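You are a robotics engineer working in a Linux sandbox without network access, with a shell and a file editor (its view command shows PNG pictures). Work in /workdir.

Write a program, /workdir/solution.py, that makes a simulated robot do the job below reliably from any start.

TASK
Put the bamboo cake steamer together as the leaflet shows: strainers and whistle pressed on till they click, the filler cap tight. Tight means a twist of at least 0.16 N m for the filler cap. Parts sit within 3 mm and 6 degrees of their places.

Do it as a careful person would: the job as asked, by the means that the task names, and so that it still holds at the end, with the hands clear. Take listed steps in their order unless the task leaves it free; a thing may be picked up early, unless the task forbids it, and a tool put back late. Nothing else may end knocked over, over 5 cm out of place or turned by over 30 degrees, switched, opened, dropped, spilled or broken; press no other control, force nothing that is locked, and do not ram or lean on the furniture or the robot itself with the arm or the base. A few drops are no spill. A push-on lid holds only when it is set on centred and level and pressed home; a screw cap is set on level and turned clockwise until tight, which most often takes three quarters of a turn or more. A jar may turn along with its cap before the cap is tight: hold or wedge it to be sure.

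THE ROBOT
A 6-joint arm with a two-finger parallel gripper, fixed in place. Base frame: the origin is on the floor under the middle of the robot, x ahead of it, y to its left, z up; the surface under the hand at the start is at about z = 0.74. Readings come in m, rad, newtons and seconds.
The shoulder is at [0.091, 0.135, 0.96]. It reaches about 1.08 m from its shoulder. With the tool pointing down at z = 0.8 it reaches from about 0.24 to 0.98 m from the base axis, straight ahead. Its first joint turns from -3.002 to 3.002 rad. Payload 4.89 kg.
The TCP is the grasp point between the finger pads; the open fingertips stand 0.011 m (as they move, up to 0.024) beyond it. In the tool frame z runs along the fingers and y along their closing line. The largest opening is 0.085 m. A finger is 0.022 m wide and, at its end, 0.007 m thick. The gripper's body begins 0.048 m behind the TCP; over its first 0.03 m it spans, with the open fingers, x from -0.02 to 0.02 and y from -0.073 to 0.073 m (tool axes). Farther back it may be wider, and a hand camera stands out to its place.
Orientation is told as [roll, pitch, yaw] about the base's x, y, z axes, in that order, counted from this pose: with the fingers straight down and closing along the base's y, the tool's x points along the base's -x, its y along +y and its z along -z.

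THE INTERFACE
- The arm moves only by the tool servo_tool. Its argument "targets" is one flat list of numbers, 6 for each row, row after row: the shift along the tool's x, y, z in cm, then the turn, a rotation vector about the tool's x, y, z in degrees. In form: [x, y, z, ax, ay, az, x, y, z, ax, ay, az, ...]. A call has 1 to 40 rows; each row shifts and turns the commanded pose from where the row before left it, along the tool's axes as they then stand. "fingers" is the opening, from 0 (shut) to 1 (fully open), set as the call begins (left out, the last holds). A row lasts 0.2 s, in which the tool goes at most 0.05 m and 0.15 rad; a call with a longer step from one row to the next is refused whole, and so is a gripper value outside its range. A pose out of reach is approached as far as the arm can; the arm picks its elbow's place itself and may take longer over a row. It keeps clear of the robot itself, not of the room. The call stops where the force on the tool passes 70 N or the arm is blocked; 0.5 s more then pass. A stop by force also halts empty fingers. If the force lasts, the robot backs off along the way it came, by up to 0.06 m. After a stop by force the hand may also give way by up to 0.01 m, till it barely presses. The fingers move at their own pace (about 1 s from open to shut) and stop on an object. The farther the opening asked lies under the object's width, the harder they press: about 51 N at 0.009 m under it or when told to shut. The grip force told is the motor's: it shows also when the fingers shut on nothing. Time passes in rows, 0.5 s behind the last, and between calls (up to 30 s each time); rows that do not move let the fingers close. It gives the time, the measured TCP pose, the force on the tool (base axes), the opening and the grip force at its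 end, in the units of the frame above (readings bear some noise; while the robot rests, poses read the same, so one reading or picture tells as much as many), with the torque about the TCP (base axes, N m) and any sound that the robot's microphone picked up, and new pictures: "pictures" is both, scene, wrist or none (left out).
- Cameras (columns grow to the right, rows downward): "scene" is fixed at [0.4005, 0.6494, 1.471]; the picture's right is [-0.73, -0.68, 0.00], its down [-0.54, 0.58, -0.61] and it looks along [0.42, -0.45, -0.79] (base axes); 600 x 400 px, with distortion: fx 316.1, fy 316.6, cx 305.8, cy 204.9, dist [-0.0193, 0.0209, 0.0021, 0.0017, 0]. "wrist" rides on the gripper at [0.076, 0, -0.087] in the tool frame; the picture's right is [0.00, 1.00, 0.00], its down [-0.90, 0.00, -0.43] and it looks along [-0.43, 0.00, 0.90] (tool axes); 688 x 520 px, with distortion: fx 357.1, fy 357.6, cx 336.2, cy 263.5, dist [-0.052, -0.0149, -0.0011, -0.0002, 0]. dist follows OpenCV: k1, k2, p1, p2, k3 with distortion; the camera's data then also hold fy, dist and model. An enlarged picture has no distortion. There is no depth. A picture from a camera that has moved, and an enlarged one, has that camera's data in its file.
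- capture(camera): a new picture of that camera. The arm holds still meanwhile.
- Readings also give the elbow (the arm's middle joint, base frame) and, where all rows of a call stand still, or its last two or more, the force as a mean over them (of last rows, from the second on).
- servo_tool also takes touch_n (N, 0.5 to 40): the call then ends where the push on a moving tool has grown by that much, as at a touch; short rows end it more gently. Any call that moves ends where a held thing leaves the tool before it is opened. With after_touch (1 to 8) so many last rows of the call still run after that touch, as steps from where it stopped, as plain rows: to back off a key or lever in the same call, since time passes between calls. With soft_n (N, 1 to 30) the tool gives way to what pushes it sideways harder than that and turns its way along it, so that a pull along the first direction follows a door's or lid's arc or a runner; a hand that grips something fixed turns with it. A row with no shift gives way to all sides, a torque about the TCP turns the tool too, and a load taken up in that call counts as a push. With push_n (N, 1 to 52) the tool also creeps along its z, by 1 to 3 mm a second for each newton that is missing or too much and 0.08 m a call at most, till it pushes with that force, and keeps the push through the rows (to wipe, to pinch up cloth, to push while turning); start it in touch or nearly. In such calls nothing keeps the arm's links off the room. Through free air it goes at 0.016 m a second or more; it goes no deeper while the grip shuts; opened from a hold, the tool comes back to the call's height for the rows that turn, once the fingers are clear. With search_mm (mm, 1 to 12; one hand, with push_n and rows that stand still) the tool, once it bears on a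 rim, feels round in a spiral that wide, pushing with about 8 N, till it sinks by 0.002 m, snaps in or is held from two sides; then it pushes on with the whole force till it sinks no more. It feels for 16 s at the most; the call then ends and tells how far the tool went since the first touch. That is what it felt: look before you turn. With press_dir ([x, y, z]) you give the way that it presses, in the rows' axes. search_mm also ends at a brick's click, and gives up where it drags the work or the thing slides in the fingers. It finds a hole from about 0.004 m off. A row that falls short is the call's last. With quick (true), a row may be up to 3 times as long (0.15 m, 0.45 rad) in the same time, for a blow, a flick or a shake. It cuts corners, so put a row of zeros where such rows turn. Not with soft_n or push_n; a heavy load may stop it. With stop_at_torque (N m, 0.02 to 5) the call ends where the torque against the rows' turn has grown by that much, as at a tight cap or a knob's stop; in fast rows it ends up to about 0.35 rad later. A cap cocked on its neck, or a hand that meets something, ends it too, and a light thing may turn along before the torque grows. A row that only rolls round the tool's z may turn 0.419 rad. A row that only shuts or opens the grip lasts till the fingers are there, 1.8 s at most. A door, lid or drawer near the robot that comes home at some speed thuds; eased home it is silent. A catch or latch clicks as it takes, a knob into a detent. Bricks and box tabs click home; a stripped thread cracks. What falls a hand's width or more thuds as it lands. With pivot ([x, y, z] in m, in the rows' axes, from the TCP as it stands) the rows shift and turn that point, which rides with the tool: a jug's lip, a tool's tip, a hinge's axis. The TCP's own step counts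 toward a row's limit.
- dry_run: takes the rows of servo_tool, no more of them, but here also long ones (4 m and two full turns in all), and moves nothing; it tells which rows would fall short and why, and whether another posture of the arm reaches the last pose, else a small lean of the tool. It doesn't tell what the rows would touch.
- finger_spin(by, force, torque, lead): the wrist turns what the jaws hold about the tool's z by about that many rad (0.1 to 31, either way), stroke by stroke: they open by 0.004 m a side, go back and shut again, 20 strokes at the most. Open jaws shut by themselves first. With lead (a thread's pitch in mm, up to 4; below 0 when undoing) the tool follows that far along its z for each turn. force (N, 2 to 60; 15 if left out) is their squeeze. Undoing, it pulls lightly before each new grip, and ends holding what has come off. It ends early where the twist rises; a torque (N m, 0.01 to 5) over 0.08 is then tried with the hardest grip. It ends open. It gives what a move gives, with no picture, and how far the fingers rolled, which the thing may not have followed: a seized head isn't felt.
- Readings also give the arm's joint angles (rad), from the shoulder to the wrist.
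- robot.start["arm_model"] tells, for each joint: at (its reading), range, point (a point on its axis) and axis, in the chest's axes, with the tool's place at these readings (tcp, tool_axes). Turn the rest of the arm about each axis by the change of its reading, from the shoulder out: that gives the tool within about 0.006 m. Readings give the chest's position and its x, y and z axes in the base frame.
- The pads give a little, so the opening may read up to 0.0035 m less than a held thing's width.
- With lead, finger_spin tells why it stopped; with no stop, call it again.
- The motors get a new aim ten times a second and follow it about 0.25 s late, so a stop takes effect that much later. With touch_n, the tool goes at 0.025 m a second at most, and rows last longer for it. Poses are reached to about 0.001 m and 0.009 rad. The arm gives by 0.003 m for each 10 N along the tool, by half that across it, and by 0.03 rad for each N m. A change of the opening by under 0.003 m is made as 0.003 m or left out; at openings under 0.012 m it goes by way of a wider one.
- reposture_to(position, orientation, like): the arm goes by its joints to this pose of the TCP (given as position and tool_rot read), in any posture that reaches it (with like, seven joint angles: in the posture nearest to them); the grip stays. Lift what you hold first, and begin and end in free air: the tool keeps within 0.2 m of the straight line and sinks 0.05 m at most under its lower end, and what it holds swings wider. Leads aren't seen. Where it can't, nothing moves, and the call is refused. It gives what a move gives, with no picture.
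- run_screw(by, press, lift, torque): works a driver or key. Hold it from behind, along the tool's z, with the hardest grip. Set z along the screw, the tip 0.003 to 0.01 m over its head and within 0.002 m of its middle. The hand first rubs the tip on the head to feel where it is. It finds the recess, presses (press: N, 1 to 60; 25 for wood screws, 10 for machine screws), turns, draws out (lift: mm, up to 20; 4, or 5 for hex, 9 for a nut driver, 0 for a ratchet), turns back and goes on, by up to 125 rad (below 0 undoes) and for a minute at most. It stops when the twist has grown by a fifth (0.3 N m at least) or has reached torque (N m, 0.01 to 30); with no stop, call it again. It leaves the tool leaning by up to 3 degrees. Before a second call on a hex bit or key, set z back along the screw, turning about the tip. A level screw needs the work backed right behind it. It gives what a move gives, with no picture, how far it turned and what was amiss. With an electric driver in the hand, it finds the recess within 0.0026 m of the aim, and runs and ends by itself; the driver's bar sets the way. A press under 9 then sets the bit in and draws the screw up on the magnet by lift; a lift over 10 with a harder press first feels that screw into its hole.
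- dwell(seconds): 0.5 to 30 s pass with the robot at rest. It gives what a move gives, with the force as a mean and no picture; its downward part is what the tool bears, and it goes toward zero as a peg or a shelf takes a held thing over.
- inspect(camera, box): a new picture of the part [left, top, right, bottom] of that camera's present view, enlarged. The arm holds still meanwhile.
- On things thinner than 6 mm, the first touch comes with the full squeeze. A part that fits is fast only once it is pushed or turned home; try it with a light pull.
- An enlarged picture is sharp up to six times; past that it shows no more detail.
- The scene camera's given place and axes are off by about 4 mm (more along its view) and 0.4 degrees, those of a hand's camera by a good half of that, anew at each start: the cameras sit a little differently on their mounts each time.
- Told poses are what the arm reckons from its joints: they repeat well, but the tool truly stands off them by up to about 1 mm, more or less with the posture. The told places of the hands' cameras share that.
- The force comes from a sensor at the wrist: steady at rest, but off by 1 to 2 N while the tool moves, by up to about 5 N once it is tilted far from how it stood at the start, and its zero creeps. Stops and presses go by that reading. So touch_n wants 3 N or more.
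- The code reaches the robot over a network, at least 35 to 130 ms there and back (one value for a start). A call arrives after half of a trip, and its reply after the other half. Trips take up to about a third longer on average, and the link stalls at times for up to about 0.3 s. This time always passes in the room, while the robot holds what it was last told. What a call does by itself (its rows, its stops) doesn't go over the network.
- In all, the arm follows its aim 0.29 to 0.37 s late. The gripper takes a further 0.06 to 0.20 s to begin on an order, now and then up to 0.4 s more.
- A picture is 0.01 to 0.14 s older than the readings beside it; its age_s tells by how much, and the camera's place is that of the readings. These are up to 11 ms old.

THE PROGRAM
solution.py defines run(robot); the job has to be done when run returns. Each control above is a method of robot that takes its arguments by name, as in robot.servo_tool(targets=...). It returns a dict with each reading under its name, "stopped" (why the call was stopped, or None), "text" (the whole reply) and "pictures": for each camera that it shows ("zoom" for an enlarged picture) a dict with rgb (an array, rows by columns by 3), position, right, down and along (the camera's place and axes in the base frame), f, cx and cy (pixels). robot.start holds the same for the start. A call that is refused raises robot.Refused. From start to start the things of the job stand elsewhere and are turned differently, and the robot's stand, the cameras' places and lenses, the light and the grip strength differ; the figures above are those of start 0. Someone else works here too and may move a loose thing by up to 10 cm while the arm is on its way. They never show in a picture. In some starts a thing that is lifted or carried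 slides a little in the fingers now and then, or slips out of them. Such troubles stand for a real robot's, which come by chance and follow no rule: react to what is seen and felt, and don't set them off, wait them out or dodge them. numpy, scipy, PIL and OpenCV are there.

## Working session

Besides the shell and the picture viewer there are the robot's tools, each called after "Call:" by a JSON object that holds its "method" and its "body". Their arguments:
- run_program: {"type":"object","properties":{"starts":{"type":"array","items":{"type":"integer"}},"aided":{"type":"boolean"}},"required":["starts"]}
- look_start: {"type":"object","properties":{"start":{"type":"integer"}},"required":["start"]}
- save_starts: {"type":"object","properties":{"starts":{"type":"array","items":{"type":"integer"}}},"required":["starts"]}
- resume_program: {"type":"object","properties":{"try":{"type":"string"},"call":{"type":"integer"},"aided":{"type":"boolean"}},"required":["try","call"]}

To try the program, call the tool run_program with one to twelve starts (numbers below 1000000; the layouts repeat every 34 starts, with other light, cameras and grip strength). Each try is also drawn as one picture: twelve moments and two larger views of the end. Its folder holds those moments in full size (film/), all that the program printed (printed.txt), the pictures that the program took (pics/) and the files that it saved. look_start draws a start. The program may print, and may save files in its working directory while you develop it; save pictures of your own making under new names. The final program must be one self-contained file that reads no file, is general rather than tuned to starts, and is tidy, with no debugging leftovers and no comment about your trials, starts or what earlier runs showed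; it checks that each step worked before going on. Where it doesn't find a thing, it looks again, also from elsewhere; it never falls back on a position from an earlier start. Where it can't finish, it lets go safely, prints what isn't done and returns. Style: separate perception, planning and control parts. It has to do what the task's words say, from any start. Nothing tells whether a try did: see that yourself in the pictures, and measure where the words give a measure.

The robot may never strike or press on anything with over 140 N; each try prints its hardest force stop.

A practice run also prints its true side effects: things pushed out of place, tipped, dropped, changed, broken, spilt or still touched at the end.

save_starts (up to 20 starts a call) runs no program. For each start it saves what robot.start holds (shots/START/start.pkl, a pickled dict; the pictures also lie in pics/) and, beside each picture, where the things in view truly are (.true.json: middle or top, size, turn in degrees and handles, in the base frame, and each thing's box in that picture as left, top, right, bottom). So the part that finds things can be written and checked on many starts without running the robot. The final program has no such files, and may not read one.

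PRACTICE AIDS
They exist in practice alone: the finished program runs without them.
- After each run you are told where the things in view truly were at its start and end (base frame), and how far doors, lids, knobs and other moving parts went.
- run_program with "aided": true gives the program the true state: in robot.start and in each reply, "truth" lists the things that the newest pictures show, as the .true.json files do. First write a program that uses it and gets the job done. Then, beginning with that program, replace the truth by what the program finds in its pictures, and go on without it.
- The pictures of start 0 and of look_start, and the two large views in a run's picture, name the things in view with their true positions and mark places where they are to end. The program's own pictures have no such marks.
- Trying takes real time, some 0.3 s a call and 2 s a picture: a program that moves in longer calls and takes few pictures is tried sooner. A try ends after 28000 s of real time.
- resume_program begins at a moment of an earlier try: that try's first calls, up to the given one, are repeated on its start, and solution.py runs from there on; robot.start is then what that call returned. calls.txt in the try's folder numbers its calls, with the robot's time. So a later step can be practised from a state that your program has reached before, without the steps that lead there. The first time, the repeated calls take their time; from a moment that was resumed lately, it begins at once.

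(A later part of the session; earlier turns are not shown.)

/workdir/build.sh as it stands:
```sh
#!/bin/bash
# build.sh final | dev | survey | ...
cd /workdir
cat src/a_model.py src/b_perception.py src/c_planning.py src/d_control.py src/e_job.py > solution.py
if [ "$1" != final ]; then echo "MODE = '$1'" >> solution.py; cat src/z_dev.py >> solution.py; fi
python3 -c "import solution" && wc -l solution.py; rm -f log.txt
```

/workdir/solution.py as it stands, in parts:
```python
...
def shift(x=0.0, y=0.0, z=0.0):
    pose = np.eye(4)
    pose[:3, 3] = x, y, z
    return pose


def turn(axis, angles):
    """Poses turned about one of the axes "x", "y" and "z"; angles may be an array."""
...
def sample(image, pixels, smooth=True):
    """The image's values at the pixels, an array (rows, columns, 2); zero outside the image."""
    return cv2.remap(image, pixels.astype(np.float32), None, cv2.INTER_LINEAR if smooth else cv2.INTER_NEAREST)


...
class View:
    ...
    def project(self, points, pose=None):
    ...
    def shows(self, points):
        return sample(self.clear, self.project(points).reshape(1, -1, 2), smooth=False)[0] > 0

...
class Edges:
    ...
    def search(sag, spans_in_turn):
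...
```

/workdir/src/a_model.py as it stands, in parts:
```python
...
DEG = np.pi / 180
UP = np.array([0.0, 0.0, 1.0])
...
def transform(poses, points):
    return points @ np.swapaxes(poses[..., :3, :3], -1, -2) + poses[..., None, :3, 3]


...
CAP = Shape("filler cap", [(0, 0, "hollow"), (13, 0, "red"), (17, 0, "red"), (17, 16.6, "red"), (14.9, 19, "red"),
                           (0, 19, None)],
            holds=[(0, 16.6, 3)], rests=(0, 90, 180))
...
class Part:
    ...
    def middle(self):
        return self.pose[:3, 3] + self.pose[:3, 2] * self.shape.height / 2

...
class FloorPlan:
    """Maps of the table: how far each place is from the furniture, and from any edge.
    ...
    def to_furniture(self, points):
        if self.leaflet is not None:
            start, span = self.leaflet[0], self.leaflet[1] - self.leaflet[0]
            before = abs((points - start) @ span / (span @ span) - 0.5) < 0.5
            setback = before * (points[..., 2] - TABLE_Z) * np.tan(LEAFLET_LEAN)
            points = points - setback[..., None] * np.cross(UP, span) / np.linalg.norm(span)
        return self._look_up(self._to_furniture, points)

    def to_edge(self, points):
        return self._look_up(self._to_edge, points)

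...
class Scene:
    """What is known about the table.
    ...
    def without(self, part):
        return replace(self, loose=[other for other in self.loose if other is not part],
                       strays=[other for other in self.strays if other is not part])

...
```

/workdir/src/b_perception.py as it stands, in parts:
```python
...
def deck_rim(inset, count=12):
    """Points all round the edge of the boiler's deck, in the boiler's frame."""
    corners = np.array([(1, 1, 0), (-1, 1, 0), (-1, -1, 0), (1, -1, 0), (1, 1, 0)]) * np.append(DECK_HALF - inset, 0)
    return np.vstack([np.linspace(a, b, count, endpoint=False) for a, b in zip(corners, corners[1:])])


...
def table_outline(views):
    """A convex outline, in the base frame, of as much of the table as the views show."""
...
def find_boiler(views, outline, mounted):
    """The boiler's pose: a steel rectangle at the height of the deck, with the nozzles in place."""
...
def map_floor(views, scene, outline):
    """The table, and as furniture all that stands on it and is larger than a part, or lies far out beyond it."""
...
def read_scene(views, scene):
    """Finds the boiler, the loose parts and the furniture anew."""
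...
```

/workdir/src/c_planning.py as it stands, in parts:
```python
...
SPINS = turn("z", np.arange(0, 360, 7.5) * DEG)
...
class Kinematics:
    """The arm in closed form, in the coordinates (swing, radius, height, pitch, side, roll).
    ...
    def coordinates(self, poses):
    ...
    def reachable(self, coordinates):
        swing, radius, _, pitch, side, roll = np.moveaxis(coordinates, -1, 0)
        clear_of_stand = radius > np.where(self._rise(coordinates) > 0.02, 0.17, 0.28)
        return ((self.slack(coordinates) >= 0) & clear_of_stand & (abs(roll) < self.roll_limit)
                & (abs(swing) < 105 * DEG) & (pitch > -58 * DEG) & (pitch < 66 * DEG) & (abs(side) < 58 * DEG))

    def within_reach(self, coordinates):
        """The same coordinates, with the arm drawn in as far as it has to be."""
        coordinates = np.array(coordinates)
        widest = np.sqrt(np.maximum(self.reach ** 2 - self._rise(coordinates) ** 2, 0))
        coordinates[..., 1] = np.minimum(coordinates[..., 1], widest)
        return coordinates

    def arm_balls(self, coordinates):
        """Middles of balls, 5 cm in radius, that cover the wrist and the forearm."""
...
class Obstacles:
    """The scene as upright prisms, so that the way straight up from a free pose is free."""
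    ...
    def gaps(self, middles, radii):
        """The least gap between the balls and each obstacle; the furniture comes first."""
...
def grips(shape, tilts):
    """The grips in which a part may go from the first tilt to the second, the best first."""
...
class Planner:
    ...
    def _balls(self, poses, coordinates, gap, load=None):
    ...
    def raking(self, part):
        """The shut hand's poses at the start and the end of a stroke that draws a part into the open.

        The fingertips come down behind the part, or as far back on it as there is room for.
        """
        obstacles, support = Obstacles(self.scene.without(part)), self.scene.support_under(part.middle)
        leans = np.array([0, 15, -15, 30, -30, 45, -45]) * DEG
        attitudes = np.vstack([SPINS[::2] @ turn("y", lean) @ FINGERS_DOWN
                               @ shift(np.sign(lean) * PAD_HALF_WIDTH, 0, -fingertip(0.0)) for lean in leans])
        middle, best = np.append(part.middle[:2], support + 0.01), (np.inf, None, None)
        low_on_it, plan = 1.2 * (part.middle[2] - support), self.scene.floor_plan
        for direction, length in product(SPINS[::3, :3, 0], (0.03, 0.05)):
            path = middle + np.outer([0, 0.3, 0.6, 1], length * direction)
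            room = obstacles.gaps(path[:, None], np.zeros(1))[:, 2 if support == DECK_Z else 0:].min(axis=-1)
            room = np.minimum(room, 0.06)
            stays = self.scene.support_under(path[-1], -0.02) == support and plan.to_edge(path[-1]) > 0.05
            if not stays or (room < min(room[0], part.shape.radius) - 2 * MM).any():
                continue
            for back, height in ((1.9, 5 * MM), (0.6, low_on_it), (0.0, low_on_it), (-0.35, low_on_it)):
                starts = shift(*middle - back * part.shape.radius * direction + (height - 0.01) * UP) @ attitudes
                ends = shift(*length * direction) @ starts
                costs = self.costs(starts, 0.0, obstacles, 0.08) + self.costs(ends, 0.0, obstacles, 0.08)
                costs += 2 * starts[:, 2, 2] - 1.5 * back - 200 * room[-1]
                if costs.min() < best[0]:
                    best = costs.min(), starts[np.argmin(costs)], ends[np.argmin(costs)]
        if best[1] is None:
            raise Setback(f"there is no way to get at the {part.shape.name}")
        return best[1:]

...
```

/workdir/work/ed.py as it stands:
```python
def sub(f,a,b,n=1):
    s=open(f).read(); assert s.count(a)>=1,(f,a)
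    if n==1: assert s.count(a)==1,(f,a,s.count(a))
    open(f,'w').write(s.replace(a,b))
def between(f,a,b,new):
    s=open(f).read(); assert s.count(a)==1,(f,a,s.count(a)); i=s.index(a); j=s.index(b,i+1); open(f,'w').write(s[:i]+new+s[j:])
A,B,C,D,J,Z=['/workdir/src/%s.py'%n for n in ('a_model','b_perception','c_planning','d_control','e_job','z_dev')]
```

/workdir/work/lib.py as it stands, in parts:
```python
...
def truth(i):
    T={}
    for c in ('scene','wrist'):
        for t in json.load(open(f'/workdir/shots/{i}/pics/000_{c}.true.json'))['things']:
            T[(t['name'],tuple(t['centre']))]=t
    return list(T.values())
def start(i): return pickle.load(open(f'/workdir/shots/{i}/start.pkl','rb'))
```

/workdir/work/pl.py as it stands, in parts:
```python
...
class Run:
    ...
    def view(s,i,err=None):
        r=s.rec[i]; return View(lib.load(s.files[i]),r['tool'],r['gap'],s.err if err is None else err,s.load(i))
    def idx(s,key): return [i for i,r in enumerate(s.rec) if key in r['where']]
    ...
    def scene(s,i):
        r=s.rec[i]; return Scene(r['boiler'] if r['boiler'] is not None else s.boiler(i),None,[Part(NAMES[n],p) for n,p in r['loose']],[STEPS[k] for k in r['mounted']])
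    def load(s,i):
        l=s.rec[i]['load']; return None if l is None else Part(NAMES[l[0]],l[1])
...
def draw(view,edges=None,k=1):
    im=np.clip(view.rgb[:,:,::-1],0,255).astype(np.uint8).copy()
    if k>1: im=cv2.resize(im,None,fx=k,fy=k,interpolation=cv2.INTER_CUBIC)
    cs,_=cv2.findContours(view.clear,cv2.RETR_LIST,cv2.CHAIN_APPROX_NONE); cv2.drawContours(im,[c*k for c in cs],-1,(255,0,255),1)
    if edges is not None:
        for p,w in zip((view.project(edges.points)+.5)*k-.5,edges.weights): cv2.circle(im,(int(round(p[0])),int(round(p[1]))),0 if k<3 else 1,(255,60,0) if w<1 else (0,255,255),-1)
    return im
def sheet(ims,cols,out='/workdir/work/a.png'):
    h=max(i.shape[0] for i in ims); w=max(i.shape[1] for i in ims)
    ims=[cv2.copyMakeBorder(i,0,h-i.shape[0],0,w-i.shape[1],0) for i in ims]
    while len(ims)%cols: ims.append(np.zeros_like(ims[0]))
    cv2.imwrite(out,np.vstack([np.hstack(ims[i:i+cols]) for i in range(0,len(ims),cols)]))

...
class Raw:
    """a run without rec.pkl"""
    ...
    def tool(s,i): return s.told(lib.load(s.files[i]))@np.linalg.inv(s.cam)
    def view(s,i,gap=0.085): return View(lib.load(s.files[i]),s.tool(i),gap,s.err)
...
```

```bash
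cd /workdir && ./build.sh final && cd work && python3 sm.py 019 | cut -c1-230 | head -150
```

```text
1967 solution.py
019_start161 t 2091 done 14 err 0.9/1.2 searches 5 
    34 SCENE 11 missing ['brass strainer'] strays [([0.931, 0.192, 0.754])] 
    65 DROP filler cap [0.7489 0.5079 0.9123] 
    115 SCENE 12 missing ['filler cap'] strays [([0.843, 0.511, 0.754])] 
    132 SCENE 18 missing ['filler cap'] strays [([0.843, 0.511, 0.754])] 
    152 filler cap: something that may be the filler cap had to be raked into the open
    366 DROP brass strainer 2 [0.6543 0.3593 0.9115] over deck
    430 DROP brass strainer 2 [0.653  0.4407 0.912 ] over deck
    588 DROP short bamboo tube 1 [0.6934 0.1924 0.9376] 
    728 DROP tall bamboo tube 4 [0.8411 0.1457 0.9716] 
    899 DROP tube lid 3 [0.7252 0.3772 0.9551] over deck
    998 tube lid 4: the tube lid is not where it was
    1085 DROP tube lid 4 [0.591  0.0355 1.003 ] 
019_start162 t 2031 done 14 err 1.2/1.7 searches 3 
    67 DROP filler cap [ 0.6207 -0.1696  0.9051] over deck
    118 SCENE ['filler cap [ 0.679 -0.174] t180 e5.6 WRONG(filler cap t152)']
    132 SEEN ['SEEN filler cap [ 0.677 -0.175] t180 e6.3 WRONG(filler cap t152)']
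    282 brass strainer 1: the fingers did not close on the brass strainer
    345 DROP brass strainer 1 [ 0.5381 -0.6425  0.8962] 
    442 DROP brass strainer 2 [ 0.6845 -0.2541  0.9124] over deck
    637 DROP short bamboo tube 2 [ 0.4681 -0.1747  0.9139] 
    727 DROP tall bamboo tube 3 [ 0.6724 -0.2058  0.9705] over deck
    862 DROP tube lid 1 [ 0.5186 -0.2376  0.9418] 
    959 DROP tube lid 2 [ 0.6615 -0.2831  0.9732] over deck
019_start163 t 2359 done 14 err 0.9/1.3 searches 1 
    64 DROP filler cap [0.4861 0.5272 0.8957] 
    268 DROP brass strainer 2 [0.6134 0.5057 0.9257] 
    366 DROP brass strainer 3 [0.6642 0.5059 0.8994] over deck
    407 SCENE ['brass strainer [0.635 0.526] t0 e1.7 WRONG(brass strainer t180)']
    510 DROP short bamboo tube 1 [0.7077 0.2043 0.9243] 
    592 travel<put_down<fetch HEARD thud 
    593 short bamboo tube 2: the short bamboo tube has slipped out of the fingers
    709 DROP tall bamboo tube 4 [0.7798 0.4999 0.9415] over deck
    757 SCENE ['tall bamboo tube [0.866 0.441] t0 e2.0 WRONG(tall bamboo tube t180)']
    783 SEEN ['SEEN tall bamboo tube [0.867 0.439] t0 e0.5 WRONG(tall bamboo tube t180)']
    813 travel<look_at<slide_on HEARD thud 
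    815 DROP tube lid 1 [0.4862 0.6066 0.9731] 
    950 DROP tube lid 3 [0.6993 0.4352 0.9686] over deck
    1051 tube lid 4: the tube lid had to be raked into the open
    1131 tube lid 4: the tube lid had to be raked into the open
    1234 travel<look_at<slide_on HEARD thud 
    1235 tube lid 4: the tube lid has slipped out of the fingers
019_start164 t 1610 done 5 err 1.9/2.3 searches 2 
    65 DROP filler cap [0.7629 0.6089 0.9006] 
    254 DROP brass strainer 1 [0.4558 0.3446 0.8963] 
    294 SCENE 11 missing ['brass strainer'] strays [] 
    312 SCENE 17 missing ['brass strainer'] strays [] 
    411 brass strainer 4: no brass strainer is in sight
    455 SCENE 13 missing ['brass strainer'] strays [] 
    474 SCENE 19 missing ['brass strainer'] strays [([0.96 , 0.063, 0.754])] 
    482 brass strainer 4: there is no way to get at the unknown thing
    523 SCENE 11 missing ['brass strainer'] strays [] 
    540 SCENE 17 missing ['brass strainer'] strays [([0.969, 0.501, 0.754])] 
    550 brass strainer 4: there is no way to get at the unknown thing
    594 SCENE 13 missing ['brass strainer'] strays [] 
    611 SCENE 19 missing ['brass strainer'] strays [([0.962, 0.507, 0.754])] 
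    620 brass strainer 4: there is no way to get at the unknown thing
    664 SCENE 11 missing ['brass strainer'] strays [] 
    679 SCENE 17 missing ['brass strainer'] strays [] 
    686 brass strainer 4: no brass strainer is in sight
    734 SCENE 13 missing ['brass strainer'] strays [] 
    751 SCENE 19 missing ['brass strainer'] strays [([0.96 , 0.503, 0.754])] 
    761 brass strainer 4: there is no way to get at the unknown thing
    798 SCENE 11 missing ['brass strainer'] strays [] 
    819 SCENE 17 missing ['brass strainer'] strays [] 
    826 brass strainer 4: no brass strainer is in sight
    831 Not done: brass strainer 4, short bamboo tube 1, short bamboo tube 2, tall bamboo tube 3, tall bamboo tube 4, tube lid 1, tube lid 2, tube lid 3
019_start165 t 1382 done 0 err 1.3/1.5 searches 0 
    60 DROP filler cap [0.7398 0.6393 0.8983] 
    115 filler cap: there is no way to get at the filler cap
    167 filler cap: there is no way to get at the filler cap
    221 filler cap: there is no way to get at the filler cap
    271 filler cap: there is no way to get at the filler cap
    316 filler cap: there is no way to get at the filler cap
    366 filler cap: there is no way to get at the filler cap
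    417 filler cap: there is no way to get at the filler cap
    472 filler cap: there is no way to get at the filler cap
    515 filler cap: there is no way to get at the filler cap
    564 filler cap: there is no way to get at the filler cap
    618 filler cap: there is no way to get at the filler cap
    663 SCENE ['filler cap [0.822 0.764] t0 e1.7 WRONG(filler cap t180)']
    675 filler cap: there is no way to get at the filler cap
    723 filler cap: there is no way to get at the filler cap
    774 filler cap: there is no way to get at the filler cap
    781 Not done: filler cap, steam whistle, brass strainer 1, brass strainer 2, brass strainer 3, brass strainer 4, short bamboo tube 1, short bamboo t
019_start166 t 2505 done 14 err 0.8/1.2 searches 3 
    70 DROP filler cap [0.8019 0.5829 0.8965] 
    119 SCENE ['filler cap [0.798 0.585] t0 e2.0 WRONG(filler cap t180)']
    266 DROP brass strainer 1 [0.5443 0.6209 0.8975] 
    419 brass strainer 4: the brass strainer has slipped out of the fingers
    497 DROP brass strainer 4 [ 0.587  -0.0609  0.9043] 
    547 SCENE 11 missing ['brass strainer'] strays [([0.498, 0.269, 0.754])] 
    562 SCENE ['brass strainer [0.494 0.269] t0 e6.2 WRONG(brass strainer t88)']
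    628 DROP short bamboo tube 1 [0.7831 0.0745 0.9322] 
    741 DROP tall bamboo tube 3 [0.5432 0.1911 0.9709] 
    856 tube lid 1: the tube lid has slipped out of the fingers
    932 DROP tube lid 1 [0.7095 0.3741 0.9743] over deck
    974 SCENE 11 missing ['tube lid'] strays [([0.725, 0.387, 0.82 ])] 
    991 SCENE 17 missing ['tube lid'] strays [([0.727, 0.386, 0.82 ])] 
    1047 travel<look_at<slide_on HEARD thud 
    1048 tube lid 2: the tube lid has slipped out of the fingers
    1090 SCENE 13 missing ['tube lid'] strays [([0.45 , 0.293, 0.754])] 
    1107 SCENE 19 missing ['tube lid'] strays [([0.45 , 0.292, 0.754])] 
    1210 travel<look_at<slide_on HEARD thud 
    1212 DROP tube lid 4 [0.6103 0.4677 1.0036] 
    1258 SCENE 11 missing ['tube lid'] strays [([0.54 , 0.568, 0.754])] 
    1273 SCENE 17 missing ['tube lid'] strays [([0.54 , 0.568, 0.754])] 
```

View /workdir/runs/019_start165/film.png

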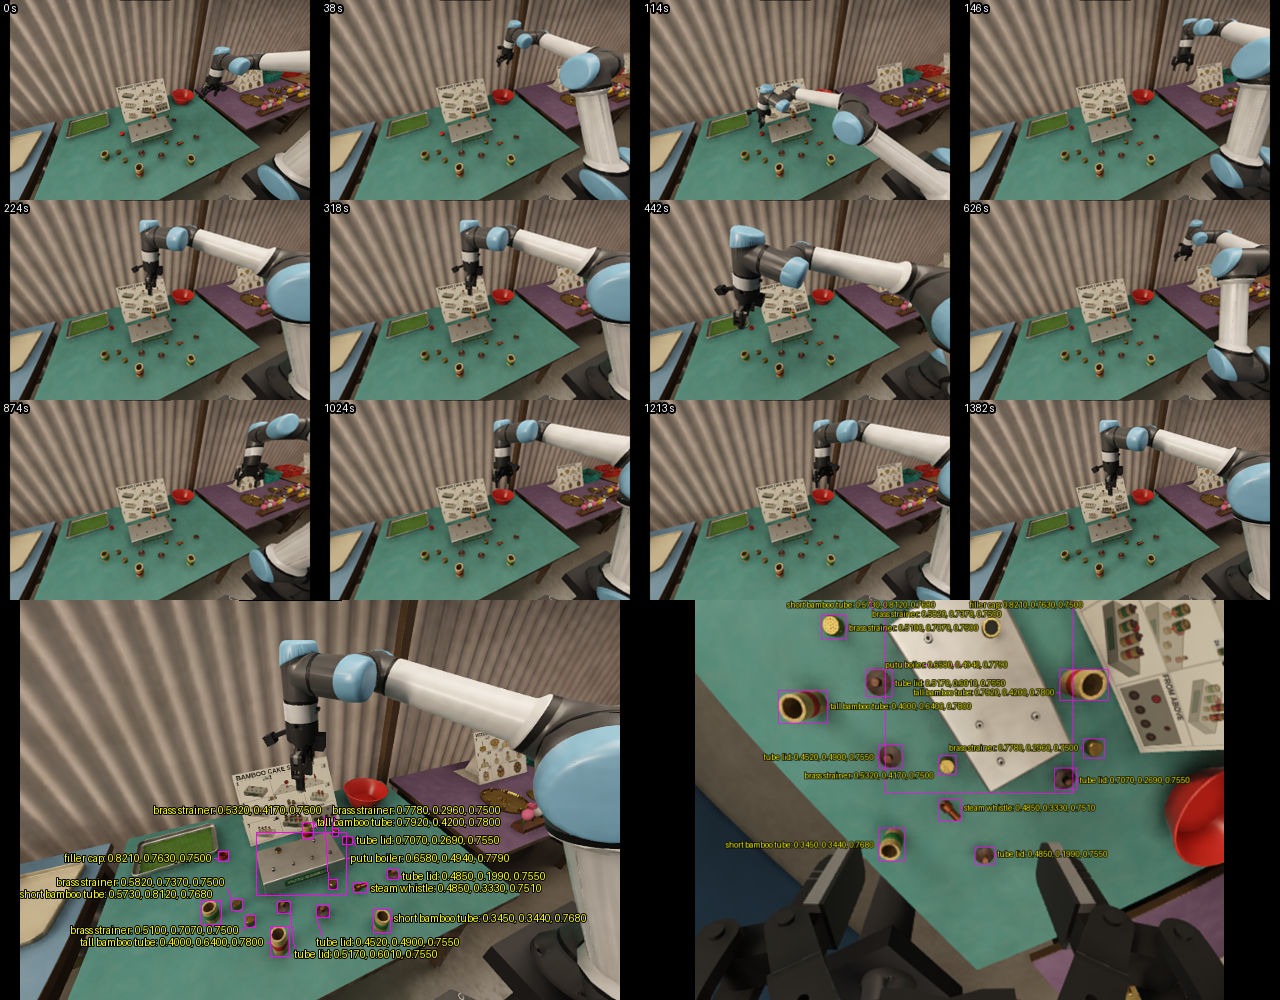

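```bash
cd /workdir/runs && sed -n '55,118p' 019_start165/log.txt | grep -v settle | cut -c1-260 | sed 's/  */ /g; s/ M \[[^]]*\]//' | grep -v "PIC\|sweep"; echo; sed -n '245,262p' 019_start164/log.txt | grep -v settle | cut -c1-220 | sed 's/  */ /g; s/ M \[[^]]*\]//'; cat ../work/sh.py ../work/cr.py; sed -n 30,80p ../work/pl.py
```

```text
51 t122 slide<pick_up<fetch 19 {'touch_n': 5} p [0.7284 0.6964 0.7692] F [0.4 0.3 0.5] gap 0.0545 
52 t124 set_fingers<pick_up<fetch 1 {'fingers': 0.0} p [0.7284 0.6964 0.7687] F [ 0.4 -0.1 0.7] gap 0.0336 
53 t126 slide<pick_up<fetch 6 p [0.7286 0.6965 0.8575] F [ 0.6 0.3 -0.7] gap 0.0336 
54 t128 travel<look_at<slide_on 7 p [0.739 0.6392 0.8889] F [0.3 0.3 0. ] gap 0.0336 
55 t129 slide<travel<look_at<slide_on 1 p [0.7398 0.6393 0.8983] F [ 0.1 0.2 -0.4] gap 0.0336 
!!!!! DROP filler cap [0.7398 0.6393 0.8983] 
56 t130 set_fingers<travel<look_at<slide_on 1 {'fingers': 0.541} p [0.7396 0.6395 0.8984] F [ 0.3 0.1 -0.1] gap 0.0467 HEARD thud 
57 t131 set_fingers<travel<look_at<slide_on 1 {'fingers': 0.0} p [0.7397 0.6394 0.8984] F [ 0.2 0.2 -0.4] gap 0.0 
58 t132 slide<travel<look_at<slide_on 1 p [0.7398 0.6387 0.8891] F [0.9 0.1 0.4] gap 0.0 
!!!!! filler cap: the filler cap has slipped out of the fingers
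 SCENE 11 missing [] boiler [0.6567 0.4941] leaflet strays [] | tube lid [0.515 0.602] t0 e1.9; tube lid [0.452 0.491] t0 e1.0; tall bamboo tube [0.791 0.422] t0 e2.2; brass strainer [0.531 0.419] t0 e2.1; short bamboo tube [0.343 0.345] t0 e2.8; steam whist
99 t211 travel<look_at<review<take_stock 18 {'fingers': 0.706} p [0.6436 0.5047 0.8989] F [-0.6 0.4 -0.1] gap 0.0605 
 BOILER err [-0.6 0.3]
 INPLACE filler cap False
101 t214 travel<look_at<find_again<fetch 10 {'fingers': 0.824} p [0.7598 0.6593 0.8538] F [ 0.6 -1. 0.1] gap 0.0704 
 SEEN filler cap [0.821 0.764] t180 e1.3
!!!!! filler cap: there is no way to get at the filler cap
105 t219 set_fingers<free_the_hand 1 {'fingers': 0.922} p [0.7615 0.6601 0.8549] F [ 0.1 0. -0.5] gap 0.0784 
106 t220 withdraw<free_the_hand 4 p [0.7615 0.6599 0.8604] F [ 0.1 -0.2 -0.4] gap 0.0784 

223 PIC 40 find_again<approach<fetch
 SEEN brass strainer [0.455 0.345] t0 e1.9
224 t518 slide<pick_up<fetch 2 p [0.4556 0.3451 0.8558] F [-1. 0.8 -0.3] gap 0.05 
225 t522 slide<pick_up<fetch 19 {'touch_n': 5} p [0.4552 0.3449 0.7673] F [-1. 0.5 -0.1] gap 0.05 
226 t524 set_fingers<pick_up<fetch 1 {'fingers': 0.0} p [0.4552 0.3448 0.7674] F [-0.5 -0.1 0. ] gap 0.0296 
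227 t525 slide<pick_up<fetch 6 p [0.4549 0.3445 0.8557] F [-1.1 0.1 -1. ] gap 0.0296 
228 t527 travel<look_at<slide_on 4 p [0.4554 0.3449 0.8856] F [-0.6 -0.1 -0.4] gap 0.0296 
229 t528 slide<travel<look_at<slide_on 3 p [0.4558 0.3446 0.8963] F [ 0.1 0.5 -0.6] gap 0.0296 
!!!!! DROP brass strainer 1 [0.4558 0.3446 0.8963] 
230 t529 set_fingers<travel<look_at<slide_on 1 {'fingers': 0.494} p [0.4557 0.3446 0.8963] F [-0.5 0.5 0. ] gap 0.0422 HEARD thud 
231 t530 set_fingers<travel<look_at<slide_on 1 {'fingers': 0.0} p [0.4557 0.3446 0.8963] F [-0.1 0.9 0.5] gap 0.0 HEARD thud, thud, thud, thud 
232 t532 slide<travel<look_at<slide_on 3 p [0.4557 0.3451 0.886 ] F [-1.3 0.6 0.2] gap 0.0 
!!!!! brass strainer 1: the brass strainer has slipped out of the fingers
233 t535 travel<go_high<sweep<survey<take_stock 12 p [0.4559 0.3459 1.1597] F [-0.4 0.5 -0.1] gap 0.0 
236 t539 set_fingers<sweep<survey<take_stock 1 {'fingers': 1.0} p [0.4548 0.3457 1.1606] F [-0.2 0.3 -1.4] gap 0.0851 
# sh.py run:pic[,pic...] ...  shows pictures with the parts known after them
from pl import *
ims=[]
for a in sys.argv[1:]:
    d,I=a.split(':'); R=Run(d)
    for i in map(int,I.split(',')):
        v=R.view(i); sc=R.scene(min(i+1,len(R.rec)-1)); im=overlay(v,sc.loose+v.held); cv2.putText(im,'%s %d'%(d,i),(4,16),0,0.6,(0,0,255),2); ims.append(im)
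sheet(ims,min(len(ims),3))
# cr.py name run:pic,pic ...  crops round the true place of the named part
from pl import *
ims=[]; name=sys.argv[1]
for a in sys.argv[2:]:
    d,I=a.split(':'); R=Run(d)
    for i in map(int,I.split(',')):
        v=R.view(i); T=[t for t in R.rec[i]['truth'] if name in t['name']]
        if not T: continue
        t=max(T,key=lambda t:(t['tilt']>10,-np.linalg.norm(np.array(t['centre'])-v.tool[:3,3]))); c=v.project(np.array(t['centre'])); w=int(v.scale(np.array(t['centre']))*0.04)
        raw=lib.load(R.files[i])['rgb'][:,:,::-1]
        im=cv2.resize(crop(raw,c-w,(2*w,2*w)),(200,200),interpolation=cv2.INTER_CUBIC); cv2.putText(im,'%s:%d t%d'%(d[-2:],i,t['tilt']),(2,12),0,0.45,(0,255,255),1); ims.append(im)
sheet(ims,min(len(ims),6))
    return shift(*t['centre'])@turn('z',t['yaw']*DEG)@turn('y',t['tilt']*DEG)@shift(z=-s.height/2)
def draw(view,edges=None,k=1):
    im=np.clip(view.rgb[:,:,::-1],0,255).astype(np.uint8).copy()
    if k>1: im=cv2.resize(im,None,fx=k,fy=k,interpolation=cv2.INTER_CUBIC)
    cs,_=cv2.findContours(view.clear,cv2.RETR_LIST,cv2.CHAIN_APPROX_NONE); cv2.drawContours(im,[c*k for c in cs],-1,(255,0,255),1)
    if edges is not None:
        for p,w in zip((view.project(edges.points)+.5)*k-.5,edges.weights): cv2.circle(im,(int(round(p[0])),int(round(p[1]))),0 if k<3 else 1,(255,60,0) if w<1 else (0,255,255),-1)
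    return im
def sheet(ims,cols,out='/workdir/work/a.png'):
    h=max(i.shape[0] for i in ims); w=max(i.shape[1] for i in ims)
    ims=[cv2.copyMakeBorder(i,0,h-i.shape[0],0,w-i.shape[1],0) for i in ims]
    while len(ims)%cols: ims.append(np.zeros_like(ims[0]))
    cv2.imwrite(out,np.vstack([np.hstack(ims[i:i+cols]) for i in range(0,len(ims),cols)]))

def overlay(v,parts,col=(0,255,255),im=None):
    im=draw(v) if im is None else im
    for p in parts: cv2.drawContours(im,cv2.findContours(np.uint8(v.mask([p])),cv2.RETR_LIST,cv2.CHAIN_APPROX_NONE)[0],-1,col,1)
    return im

CAM=shift(0.076,0,-0.087); CAM[:3,:3]=np.column_stack([[0,1,0],[-0.902,0,-0.432],[-0.432,0,0.902]])
class Raw:
    """a run without rec.pkl"""
    def __init__(s,d):
        s.d='/workdir/runs/'+d
        s.files=sorted((f for f in glob.glob(s.d+'/pics/*.png') if not os.path.basename(f).startswith('000')),key=lambda f:int(os.path.basename(f).split('_')[0]))
        s.err=np.eye(4)
        st=lib.start(0); p=st['pictures']['wrist']
        T=shift(*st['position']); T[:3,:3]=Rotation.from_euler('xyz',st['tool_rot']).as_matrix()@FINGERS_DOWN[:3,:3]
        s.cam=np.linalg.inv(T)@s.told(p)
    def told(s,p):
        T=shift(*p['position']); T[:3,:3]=Rotation.from_matrix(np.column_stack([p['right'],p['down'],p['along']])).as_matrix(); return T
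    def tool(s,i): return s.told(lib.load(s.files[i]))@np.linalg.inv(s.cam)
    def view(s,i,gap=0.085): return View(lib.load(s.files[i]),s.tool(i),gap,s.err)
    def list(s):
        for i,f in enumerate(s.files): print(i,os.path.basename(f)[:-10],np.round(s.tool(i)[:3,3],3),end=' | ' if i%4<3 else '\n')
```

```bash
cd /workdir/work && cat > t19.py <<'E'
from pl import *
R=Run('019_start165'); sc=Scene()
first=[i for i in R.idx('survey') if i<R.idx('find_again')[0]]; read_scene([R.view(i) for i in first],sc)
i=R.idx('find_again')[1]
plan=sc.floor_plan
sc2=R.scene(i+1); sc2.floor_plan=plan
pickle.dump((plan.furniture,plan._to_edge,plan.leaflet),open('plan165.pkl','wb'))
f=plan; im=np.zeros(f.furniture.shape+(3,),np.uint8); im[f._to_edge>0]=(90,160,90); im[f.furniture]=(0,0,200)
px=lambda m:(int((m[1]+1.2)/0.004),int((m[0]+.1)/0.004))
for p in sc2.loose: cv2.circle(im,px(p.middle),4,(255,255,255),-1)
cv2.polylines(im,[np.array([px(m) for m in transform(sc.boiler,deck_rim(0))])],True,(200,200,200))
if f.leaflet is not None: cv2.line(im,px(f.leaflet[0]),px(f.leaflet[1]),(255,0,0),2)
cap=[p for p in sc2.loose if p.shape is CAP][0]
print(cap.middle,f.to_furniture(cap.middle),f.to_edge(cap.middle),f.leaflet)
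sheet([cv2.resize(im[::-1,::-1][30:300,0:340],None,fx=2,fy=2),draw(R.view(i))],2)
E
python3 t19.py; cat lib.py | head -40
```

```text
[0.8215 0.7641 0.7495] 0.047987595 0.047987595 [[0.836 0.644 0.74 ]
 [0.86  0.24  0.74 ]]
import json,cv2,numpy as np,pickle
np.set_printoptions(precision=4,suppress=True,linewidth=160)
def load(path):
    d=json.load(open(path[:-4]+'.json')); d={k:(np.array(v,float) if isinstance(v,list) else v) for k,v in d.items()}
    d['rgb']=cv2.imread(path)[:,:,::-1].copy(); return d
def Rc(p): return np.array([p['right'],p['down'],p['along']])
def ray(p,u,v):
    K=np.array([[p['f'],0,p['cx']],[0,p.get('fy',p['f']),p['cy']],[0,0,1]])
    x=cv2.undistortPoints(np.array([[[u,v]]],float),K,p.get('dist',np.zeros(5)))[0,0]
    return Rc(p).T@np.array([x[0],x[1],1])
def onz(p,u,v,z):
    r=ray(p,u,v); return p['position']+r*(z-p['position'][2])/r[2]
def proj(p,P):
    K=np.array([[p['f'],0,p['cx']],[0,p.get('fy',p['f']),p['cy']],[0,0,1]])
    X=(np.atleast_2d(P)-p['position'])@Rc(p).T
    return cv2.projectPoints(X.reshape(-1,1,3),np.zeros(3),np.zeros(3),K,p.get('dist',np.zeros(5)))[0].reshape(-1,2)
def truth(i):
    T={}
    for c in ('scene','wrist'):
        for t in json.load(open(f'/workdir/shots/{i}/pics/000_{c}.true.json'))['things']:
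            T[(t['name'],tuple(t['centre']))]=t
    return list(T.values())
def start(i): return pickle.load(open(f'/workdir/shots/{i}/start.pkl','rb'))
```

View /workdir/work/a.png

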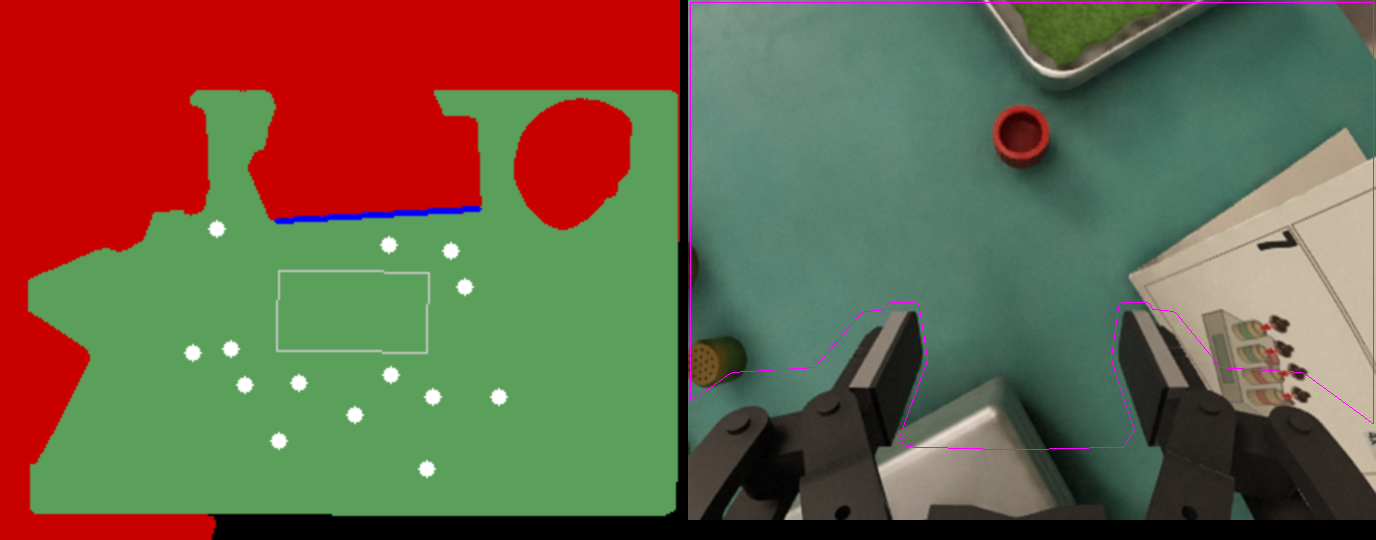

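```bash
cd /workdir/work && ls ../shots | tr '\n' ' ' && cat > t20.py <<'E'
from pl import *
R=Run('019_start165')
furn,edge,leaf=pickle.load(open('plan165.pkl','rb'))
i=R.idx('find_again')[1]
sc=R.scene(i+1); sc.floor_plan=FloorPlan(edge>0,furn,leaf,True)
K=Kinematics(lib.start(165%34)); P=Planner(K,sc)
cap=[p for p in sc.loose if p.shape is CAP][0]
print('base',K.base,'reach',K.reach,'span',np.linalg.norm(cap.middle[:2]-K.base[:2]))
ob=Obstacles(sc.without(cap))
for tilts in ((3.14,1.57),(3.14,3.14)):
  for g in grips(CAP,tilts):
    poses=cap.pose@SPINS@g.pose; co=K.coordinates(poses); ok=K.reachable(co); ok2=ok&K.reachable(co+[0,0,0.095,0,0,0])
    s=''
    if ok2.any():
        m,r=P._balls(poses[ok2],co[ok2],g.width+.011); gp=ob.gaps(m,r); b=np.argmax(gp.min(axis=1)); s='best gap %.3f by %d floor %.4f'%(gp[b].min(),gp[b].argmin(),(m[b,:,2]-r).min())
    print(tilts,'lean %.0f'%(np.arccos(-poses[0,2,2])/DEG),'cost %.1f'%g.cost,ok.sum(),ok2.sum(),s)
E
python3 t20.py
```

```text
0 1 10 11 12 13 14 15 16 17 18 19 2 20 21 22 23 24 25 26 27 28 29 3 30 31 32 33 4 5 6 7 8 9 base [ 0.0601 -0.0001  0.9602] reach 0.8060800968033336 span 1.078734803153159
(3.14, 1.57) lean 60 cost 1.6 0 0 
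(3.14, 1.57) lean 60 cost 1.6 0 0 
(3.14, 1.57) lean 55 cost 1.8 0 0 
(3.14, 1.57) lean 55 cost 1.8 0 0 
(3.14, 1.57) lean 50 cost 1.9 0 0 
(3.14, 1.57) lean 50 cost 1.9 0 0 
(3.14, 1.57) lean 45 cost 2.2 0 0 
(3.14, 1.57) lean 45 cost 2.2 0 0 
(3.14, 1.57) lean 40 cost 2.4 0 0 
(3.14, 1.57) lean 40 cost 2.4 0 0 
(3.14, 1.57) lean 35 cost 2.6 0 0 
(3.14, 1.57) lean 35 cost 2.6 0 0 
(3.14, 1.57) lean 30 cost 2.8 0 0 
(3.14, 1.57) lean 30 cost 2.8 0 0 
(3.14, 3.14) lean 0 cost 0.5 0 0 
(3.14, 3.14) lean 5 cost 0.7 0 0 
(3.14, 3.14) lean 5 cost 0.7 0 0 
(3.14, 3.14) lean 10 cost 0.9 0 0 
(3.14, 3.14) lean 10 cost 0.9 0 0 
(3.14, 3.14) lean 15 cost 1.0 0 0 
(3.14, 3.14) lean 15 cost 1.0 0 0 
(3.14, 3.14) lean 20 cost 1.2 0 0 
(3.14, 3.14) lean 20 cost 1.2 0 0 
(3.14, 3.14) lean 25 cost 1.4 0 0 
(3.14, 3.14) lean 25 cost 1.4 0 0 
(3.14, 3.14) lean 30 cost 1.6 0 0 
(3.14, 3.14) lean 30 cost 1.6 0 0 
(3.14, 3.14) lean 35 cost 1.8 0 0 
(3.14, 3.14) lean 35 cost 1.8 0 0 
(3.14, 3.14) lean 40 cost 1.9 0 0 
(3.14, 3.14) lean 40 cost 1.9 0 0 
(3.14, 3.14) lean 45 cost 2.1 0 0 
(3.14, 3.14) lean 45 cost 2.1 0 0 
(3.14, 3.14) lean 50 cost 2.3 0 0 
(3.14, 3.14) lean 50 cost 2.3 0 0 
(3.14, 3.14) lean 55 cost 2.5 0 0 
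(3.14, 3.14) lean 55 cost 2.5 0 0 
(3.14, 3.14) lean 60 cost 2.6 0 0 
(3.14, 3.14) lean 60 cost 2.6 0 0 
```

```bash
cd /workdir/work && cat > t21.py <<'E'
from pl import *
R=Run('019_start165')
furn,edge,leaf=pickle.load(open('plan165.pkl','rb'))
i=R.idx('find_again')[1]
sc=R.scene(i+1); sc.floor_plan=FloorPlan(edge>0,furn,leaf,True)
K=Kinematics(lib.start(165%34)); P=Planner(K,sc)
cap=[p for p in sc.loose if p.shape is CAP][0]
print(K.tool,K.link,K.offset)
for p in range(30,75,5):
    c=np.array([0,0.7,0.74+0.012+0.024*np.cos(p*DEG)+0.011*np.sin(p*DEG),p*DEG,0,0]); c[1]=2; c=K.within_reach(c); T=K.poses(c)
    tip=transform(T,np.array([[0,0,0.024]]))[0]; print(p,'tip span %.3f'%np.linalg.norm(tip[:2]-K.base[:2]),'lowest arm ball %.3f'%((K.arm_balls(c)[:,2]-0.05).min()-0.74))
t=time.time()
try:
    a,b=P.raking(cap); print(a[:3,3],b[:3,3],K.coordinates(a)[3:]/DEG)
except Setback as e: print(e)
print(time.time()-t)
E
python3 t21.py; python3 - <<'E'
from ed import *
sub(C,"leans = np.array([0, 15, -15, 30, -30, 45, -45]) * DEG","leans = np.arange(-60, 61, 15) * DEG")
E
python3 t21.py | tail -2
```

```text
0.24203948999999997 0.10003358000000001 0.1339647
30 tip span 1.034 lowest arm ball 0.118
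35 tip span 1.048 lowest arm ball 0.094
40 tip span 1.060 lowest arm ball 0.070
45 tip span 1.069 lowest arm ball 0.045
50 tip span 1.076 lowest arm ball 0.019
55 tip span 1.079 lowest arm ball -0.008
60 tip span 1.080 lowest arm ball -0.034
65 tip span 1.078 lowest arm ball -0.061
70 tip span 1.073 lowest arm ball -0.087
there is no way to get at the filler cap
0.05198216438293457
there is no way to get at the filler cap
0.07302427291870117
```

```bash
cd /workdir/work && python3 - <<'E'
from ed import *
sub(C,"leans = np.arange(-60, 61, 15) * DEG","leans = np.array([0, 15, -15, 30, -30, 45, -45]) * DEG")
E
cd .. && ./build.sh final && cmp solution.py keep/solution_017.py && echo same && python3 - <<'E'
import ast,re,collections
src=open('/workdir/solution.py').read(); t=ast.parse(src)
words=collections.Counter(re.findall(r'[A-Za-z_]\w*',src))
for n in ast.walk(t):
    if isinstance(n,(ast.FunctionDef,ast.ClassDef)) and words[n.name]<2 and not n.name.startswith('__'): print('unused def',n.name)
    if isinstance(n,ast.FunctionDef):
        st={x.id for x in ast.walk(n) if isinstance(x,ast.Name) and isinstance(x.ctx,ast.Store)}|{a.arg for a in n.args.args}
        ld={x.id for x in ast.walk(n) if isinstance(x,ast.Name) and isinstance(x.ctx,ast.Load)}
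        u=st-ld-{'_','self','cls'}
        if u: print(n.name,'unused',u)
    if isinstance(n,ast.Attribute) and isinstance(n.ctx,ast.Store) and words[n.attr]<2: print('attr',n.attr)
for n in t.body:
    if isinstance(n,ast.Assign):
        for x in ast.walk(n.targets[0]):
            if isinstance(x,ast.Name) and words[x.id]<2: print('const',x.id)
    if isinstance(n,(ast.Import,ast.ImportFrom)):
        for a in n.names:
            if words[a.asname or a.name]<2: print('import',a.name)
print([l for l in src.splitlines() if re.search(r'open\(|truth|pickle|debug|TODO|start \d|trial',l)])
E
cd work && cat > t22.py <<'E'
from pl import *
runs={}
for d in sorted(os.listdir('/workdir/runs')):
    if d[:3]>='012' and len(glob.glob('/workdir/runs/%s/pics/*.png'%d))>20: runs[int(d.split('start')[1])%34]=d
print(sorted(runs))
ims=[]
for k in sorted(runs):
    T=[t for t in lib.truth(k) if 'leaflet' in t['name']]
    if not T: print('no truth',k); continue
    t=T[0]; c=np.array(t['centre']); R=Raw(runs[k]); best=None
    F=shift(*c)@turn('z',t['yaw']*DEG)
    u,v=np.meshgrid(np.linspace(-.21,.21,300),np.linspace(.15,-.15,210))
    P=transform(F,np.stack([u,v*np.sin(25*DEG),v*np.cos(25*DEG)],-1).reshape(-1,3)).reshape(210,300,3)
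    for i in range(0,len(R.files)):
        if i>18 and i<len(R.files)-8: continue
        w=R.view(i); q=P[::30,::30].reshape(-1,3); px=w.project(P[[0,0,-1,-1],[0,-1,-1,0]])
        s=w.shows(q).mean()**4*cv2.contourArea(np.float32(px))
        if best is None or s>best[0]: best=s,i,w
    im=np.uint8(np.clip(sample(best[2].rgb,best[2].project(P))[:,:,::-1],0,255)).copy(); cv2.putText(im,str(k),(2,14),0,0.55,(0,0,255),2); ims.append(im)
sheet(ims,6)
E
time python3 t22.py
```

```text
1967 solution.py
same
['    trial = Scene(scene.boiler, None, scene.loose, scene.mounted)', '        motion = level_motion(trial.boiler[:3, 3])', '        edges = boiler_edges(view, trial, span > 2 * MM)', '        trial.boiler = motion(values) @ trial.boiler', '            return trial.boiler, match']
[0, 1, 2, 3, 4, 5, 6, 7, 8, 9, 10, 11, 12, 13, 14, 15, 16, 17, 18, 19, 20, 21, 22, 23, 24, 25, 26, 27, 28, 29, 30, 31, 32, 33]
no truth 0
no truth 1
no truth 2
no truth 3
no truth 4
no truth 5
no truth 6
no truth 7
no truth 8
no truth 9
no truth 10
no truth 11
no truth 12
no truth 13
no truth 14
no truth 15
no truth 16
no truth 17
no truth 18
no truth 19
no truth 20
no truth 21
no truth 22
no truth 23
no truth 24
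no truth 25
no truth 26
no truth 27
no truth 28
no truth 29
no truth 30
no truth 31
no truth 32
no truth 33Traceback (most recent call last):
  File "/workdir/work/t22.py", line 20, in <module>
    sheet(ims,6)
    ~~~~~^^^^^^^
  File "/workdir/work/pl.py", line 39, in sheet
    h=max(i.shape[0] for i in ims); w=max(i.shape[1] for i in ims)
ValueError: max() iterable argument is empty

real	0m0.347s
user	0m0.457s
sys	0m0.037s
```

View /workdir/work/a.png

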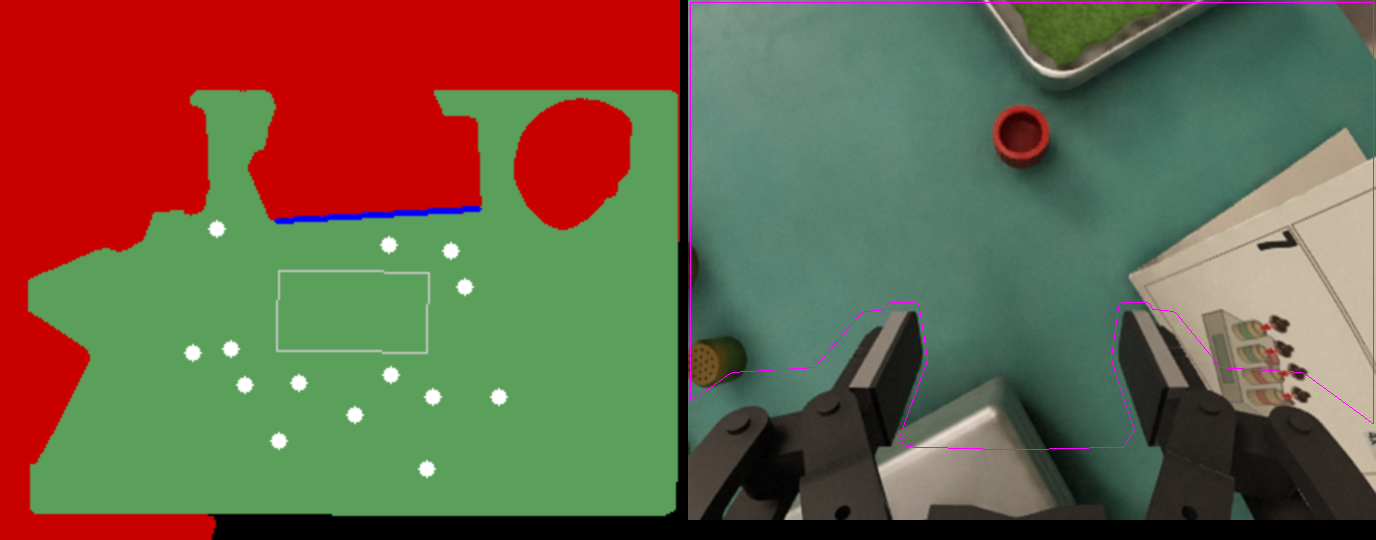

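```bash
cd /workdir/work && cat > t22.py <<'E'
from pl import *
from multiprocessing import Pool
cv2.setNumThreads(1)
runs={}
for d in sorted(os.listdir('/workdir/runs')):
    if d[:3]>='012' and len(glob.glob('/workdir/runs/%s/pics/*.png'%d))>20: runs[int(d.split('start')[1])%34]=d
def one(k):
    R=Raw(runs[k]); V=[R.view(i) for i in range(16)]
    H=[v for v in V if v.tool[2,3]>1.14]
    o=table_outline(H); sc=Scene(); sc.boiler=find_boiler(H,o,[]); f=map_floor(H,sc,o)
    if f.leaflet is None: return np.zeros((200,280,3),np.uint8)
    a,b=f.leaflet; s=(b-a)/np.linalg.norm(b-a); up=np.cos(27*DEG)*UP+np.sin(27*DEG)*np.cross(UP,s)
    u,v=np.meshgrid(np.linspace(-.21,.21,280),np.linspace(.29,-.01,200))
    P=(a+b)/2+u[...,None]*s+v[...,None]*up; best=None
    for w in V+[R.view(i) for i in range(16,len(R.files),3)]:
        q=P[::20,::20].reshape(-1,3); px=w.project(P[[0,0,-1,-1],[0,-1,-1,0]])
        sc_=w.shows(q).mean()**5*cv2.contourArea(np.float32(px))
        if best is None or sc_>best[0]: best=sc_,w
    im=np.uint8(np.clip(sample(best[1].rgb,best[1].project(P))[:,:,::-1],0,255)).copy(); cv2.putText(im,str(k),(2,14),0,0.55,(0,0,255),2); return im
with Pool(2) as p: ims=p.map(one,sorted(runs))
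sheet(ims,6)
E
time python3 t22.py
```

```text
real	1m4.144s
user	1m53.085s
sys	0m4.694s
```

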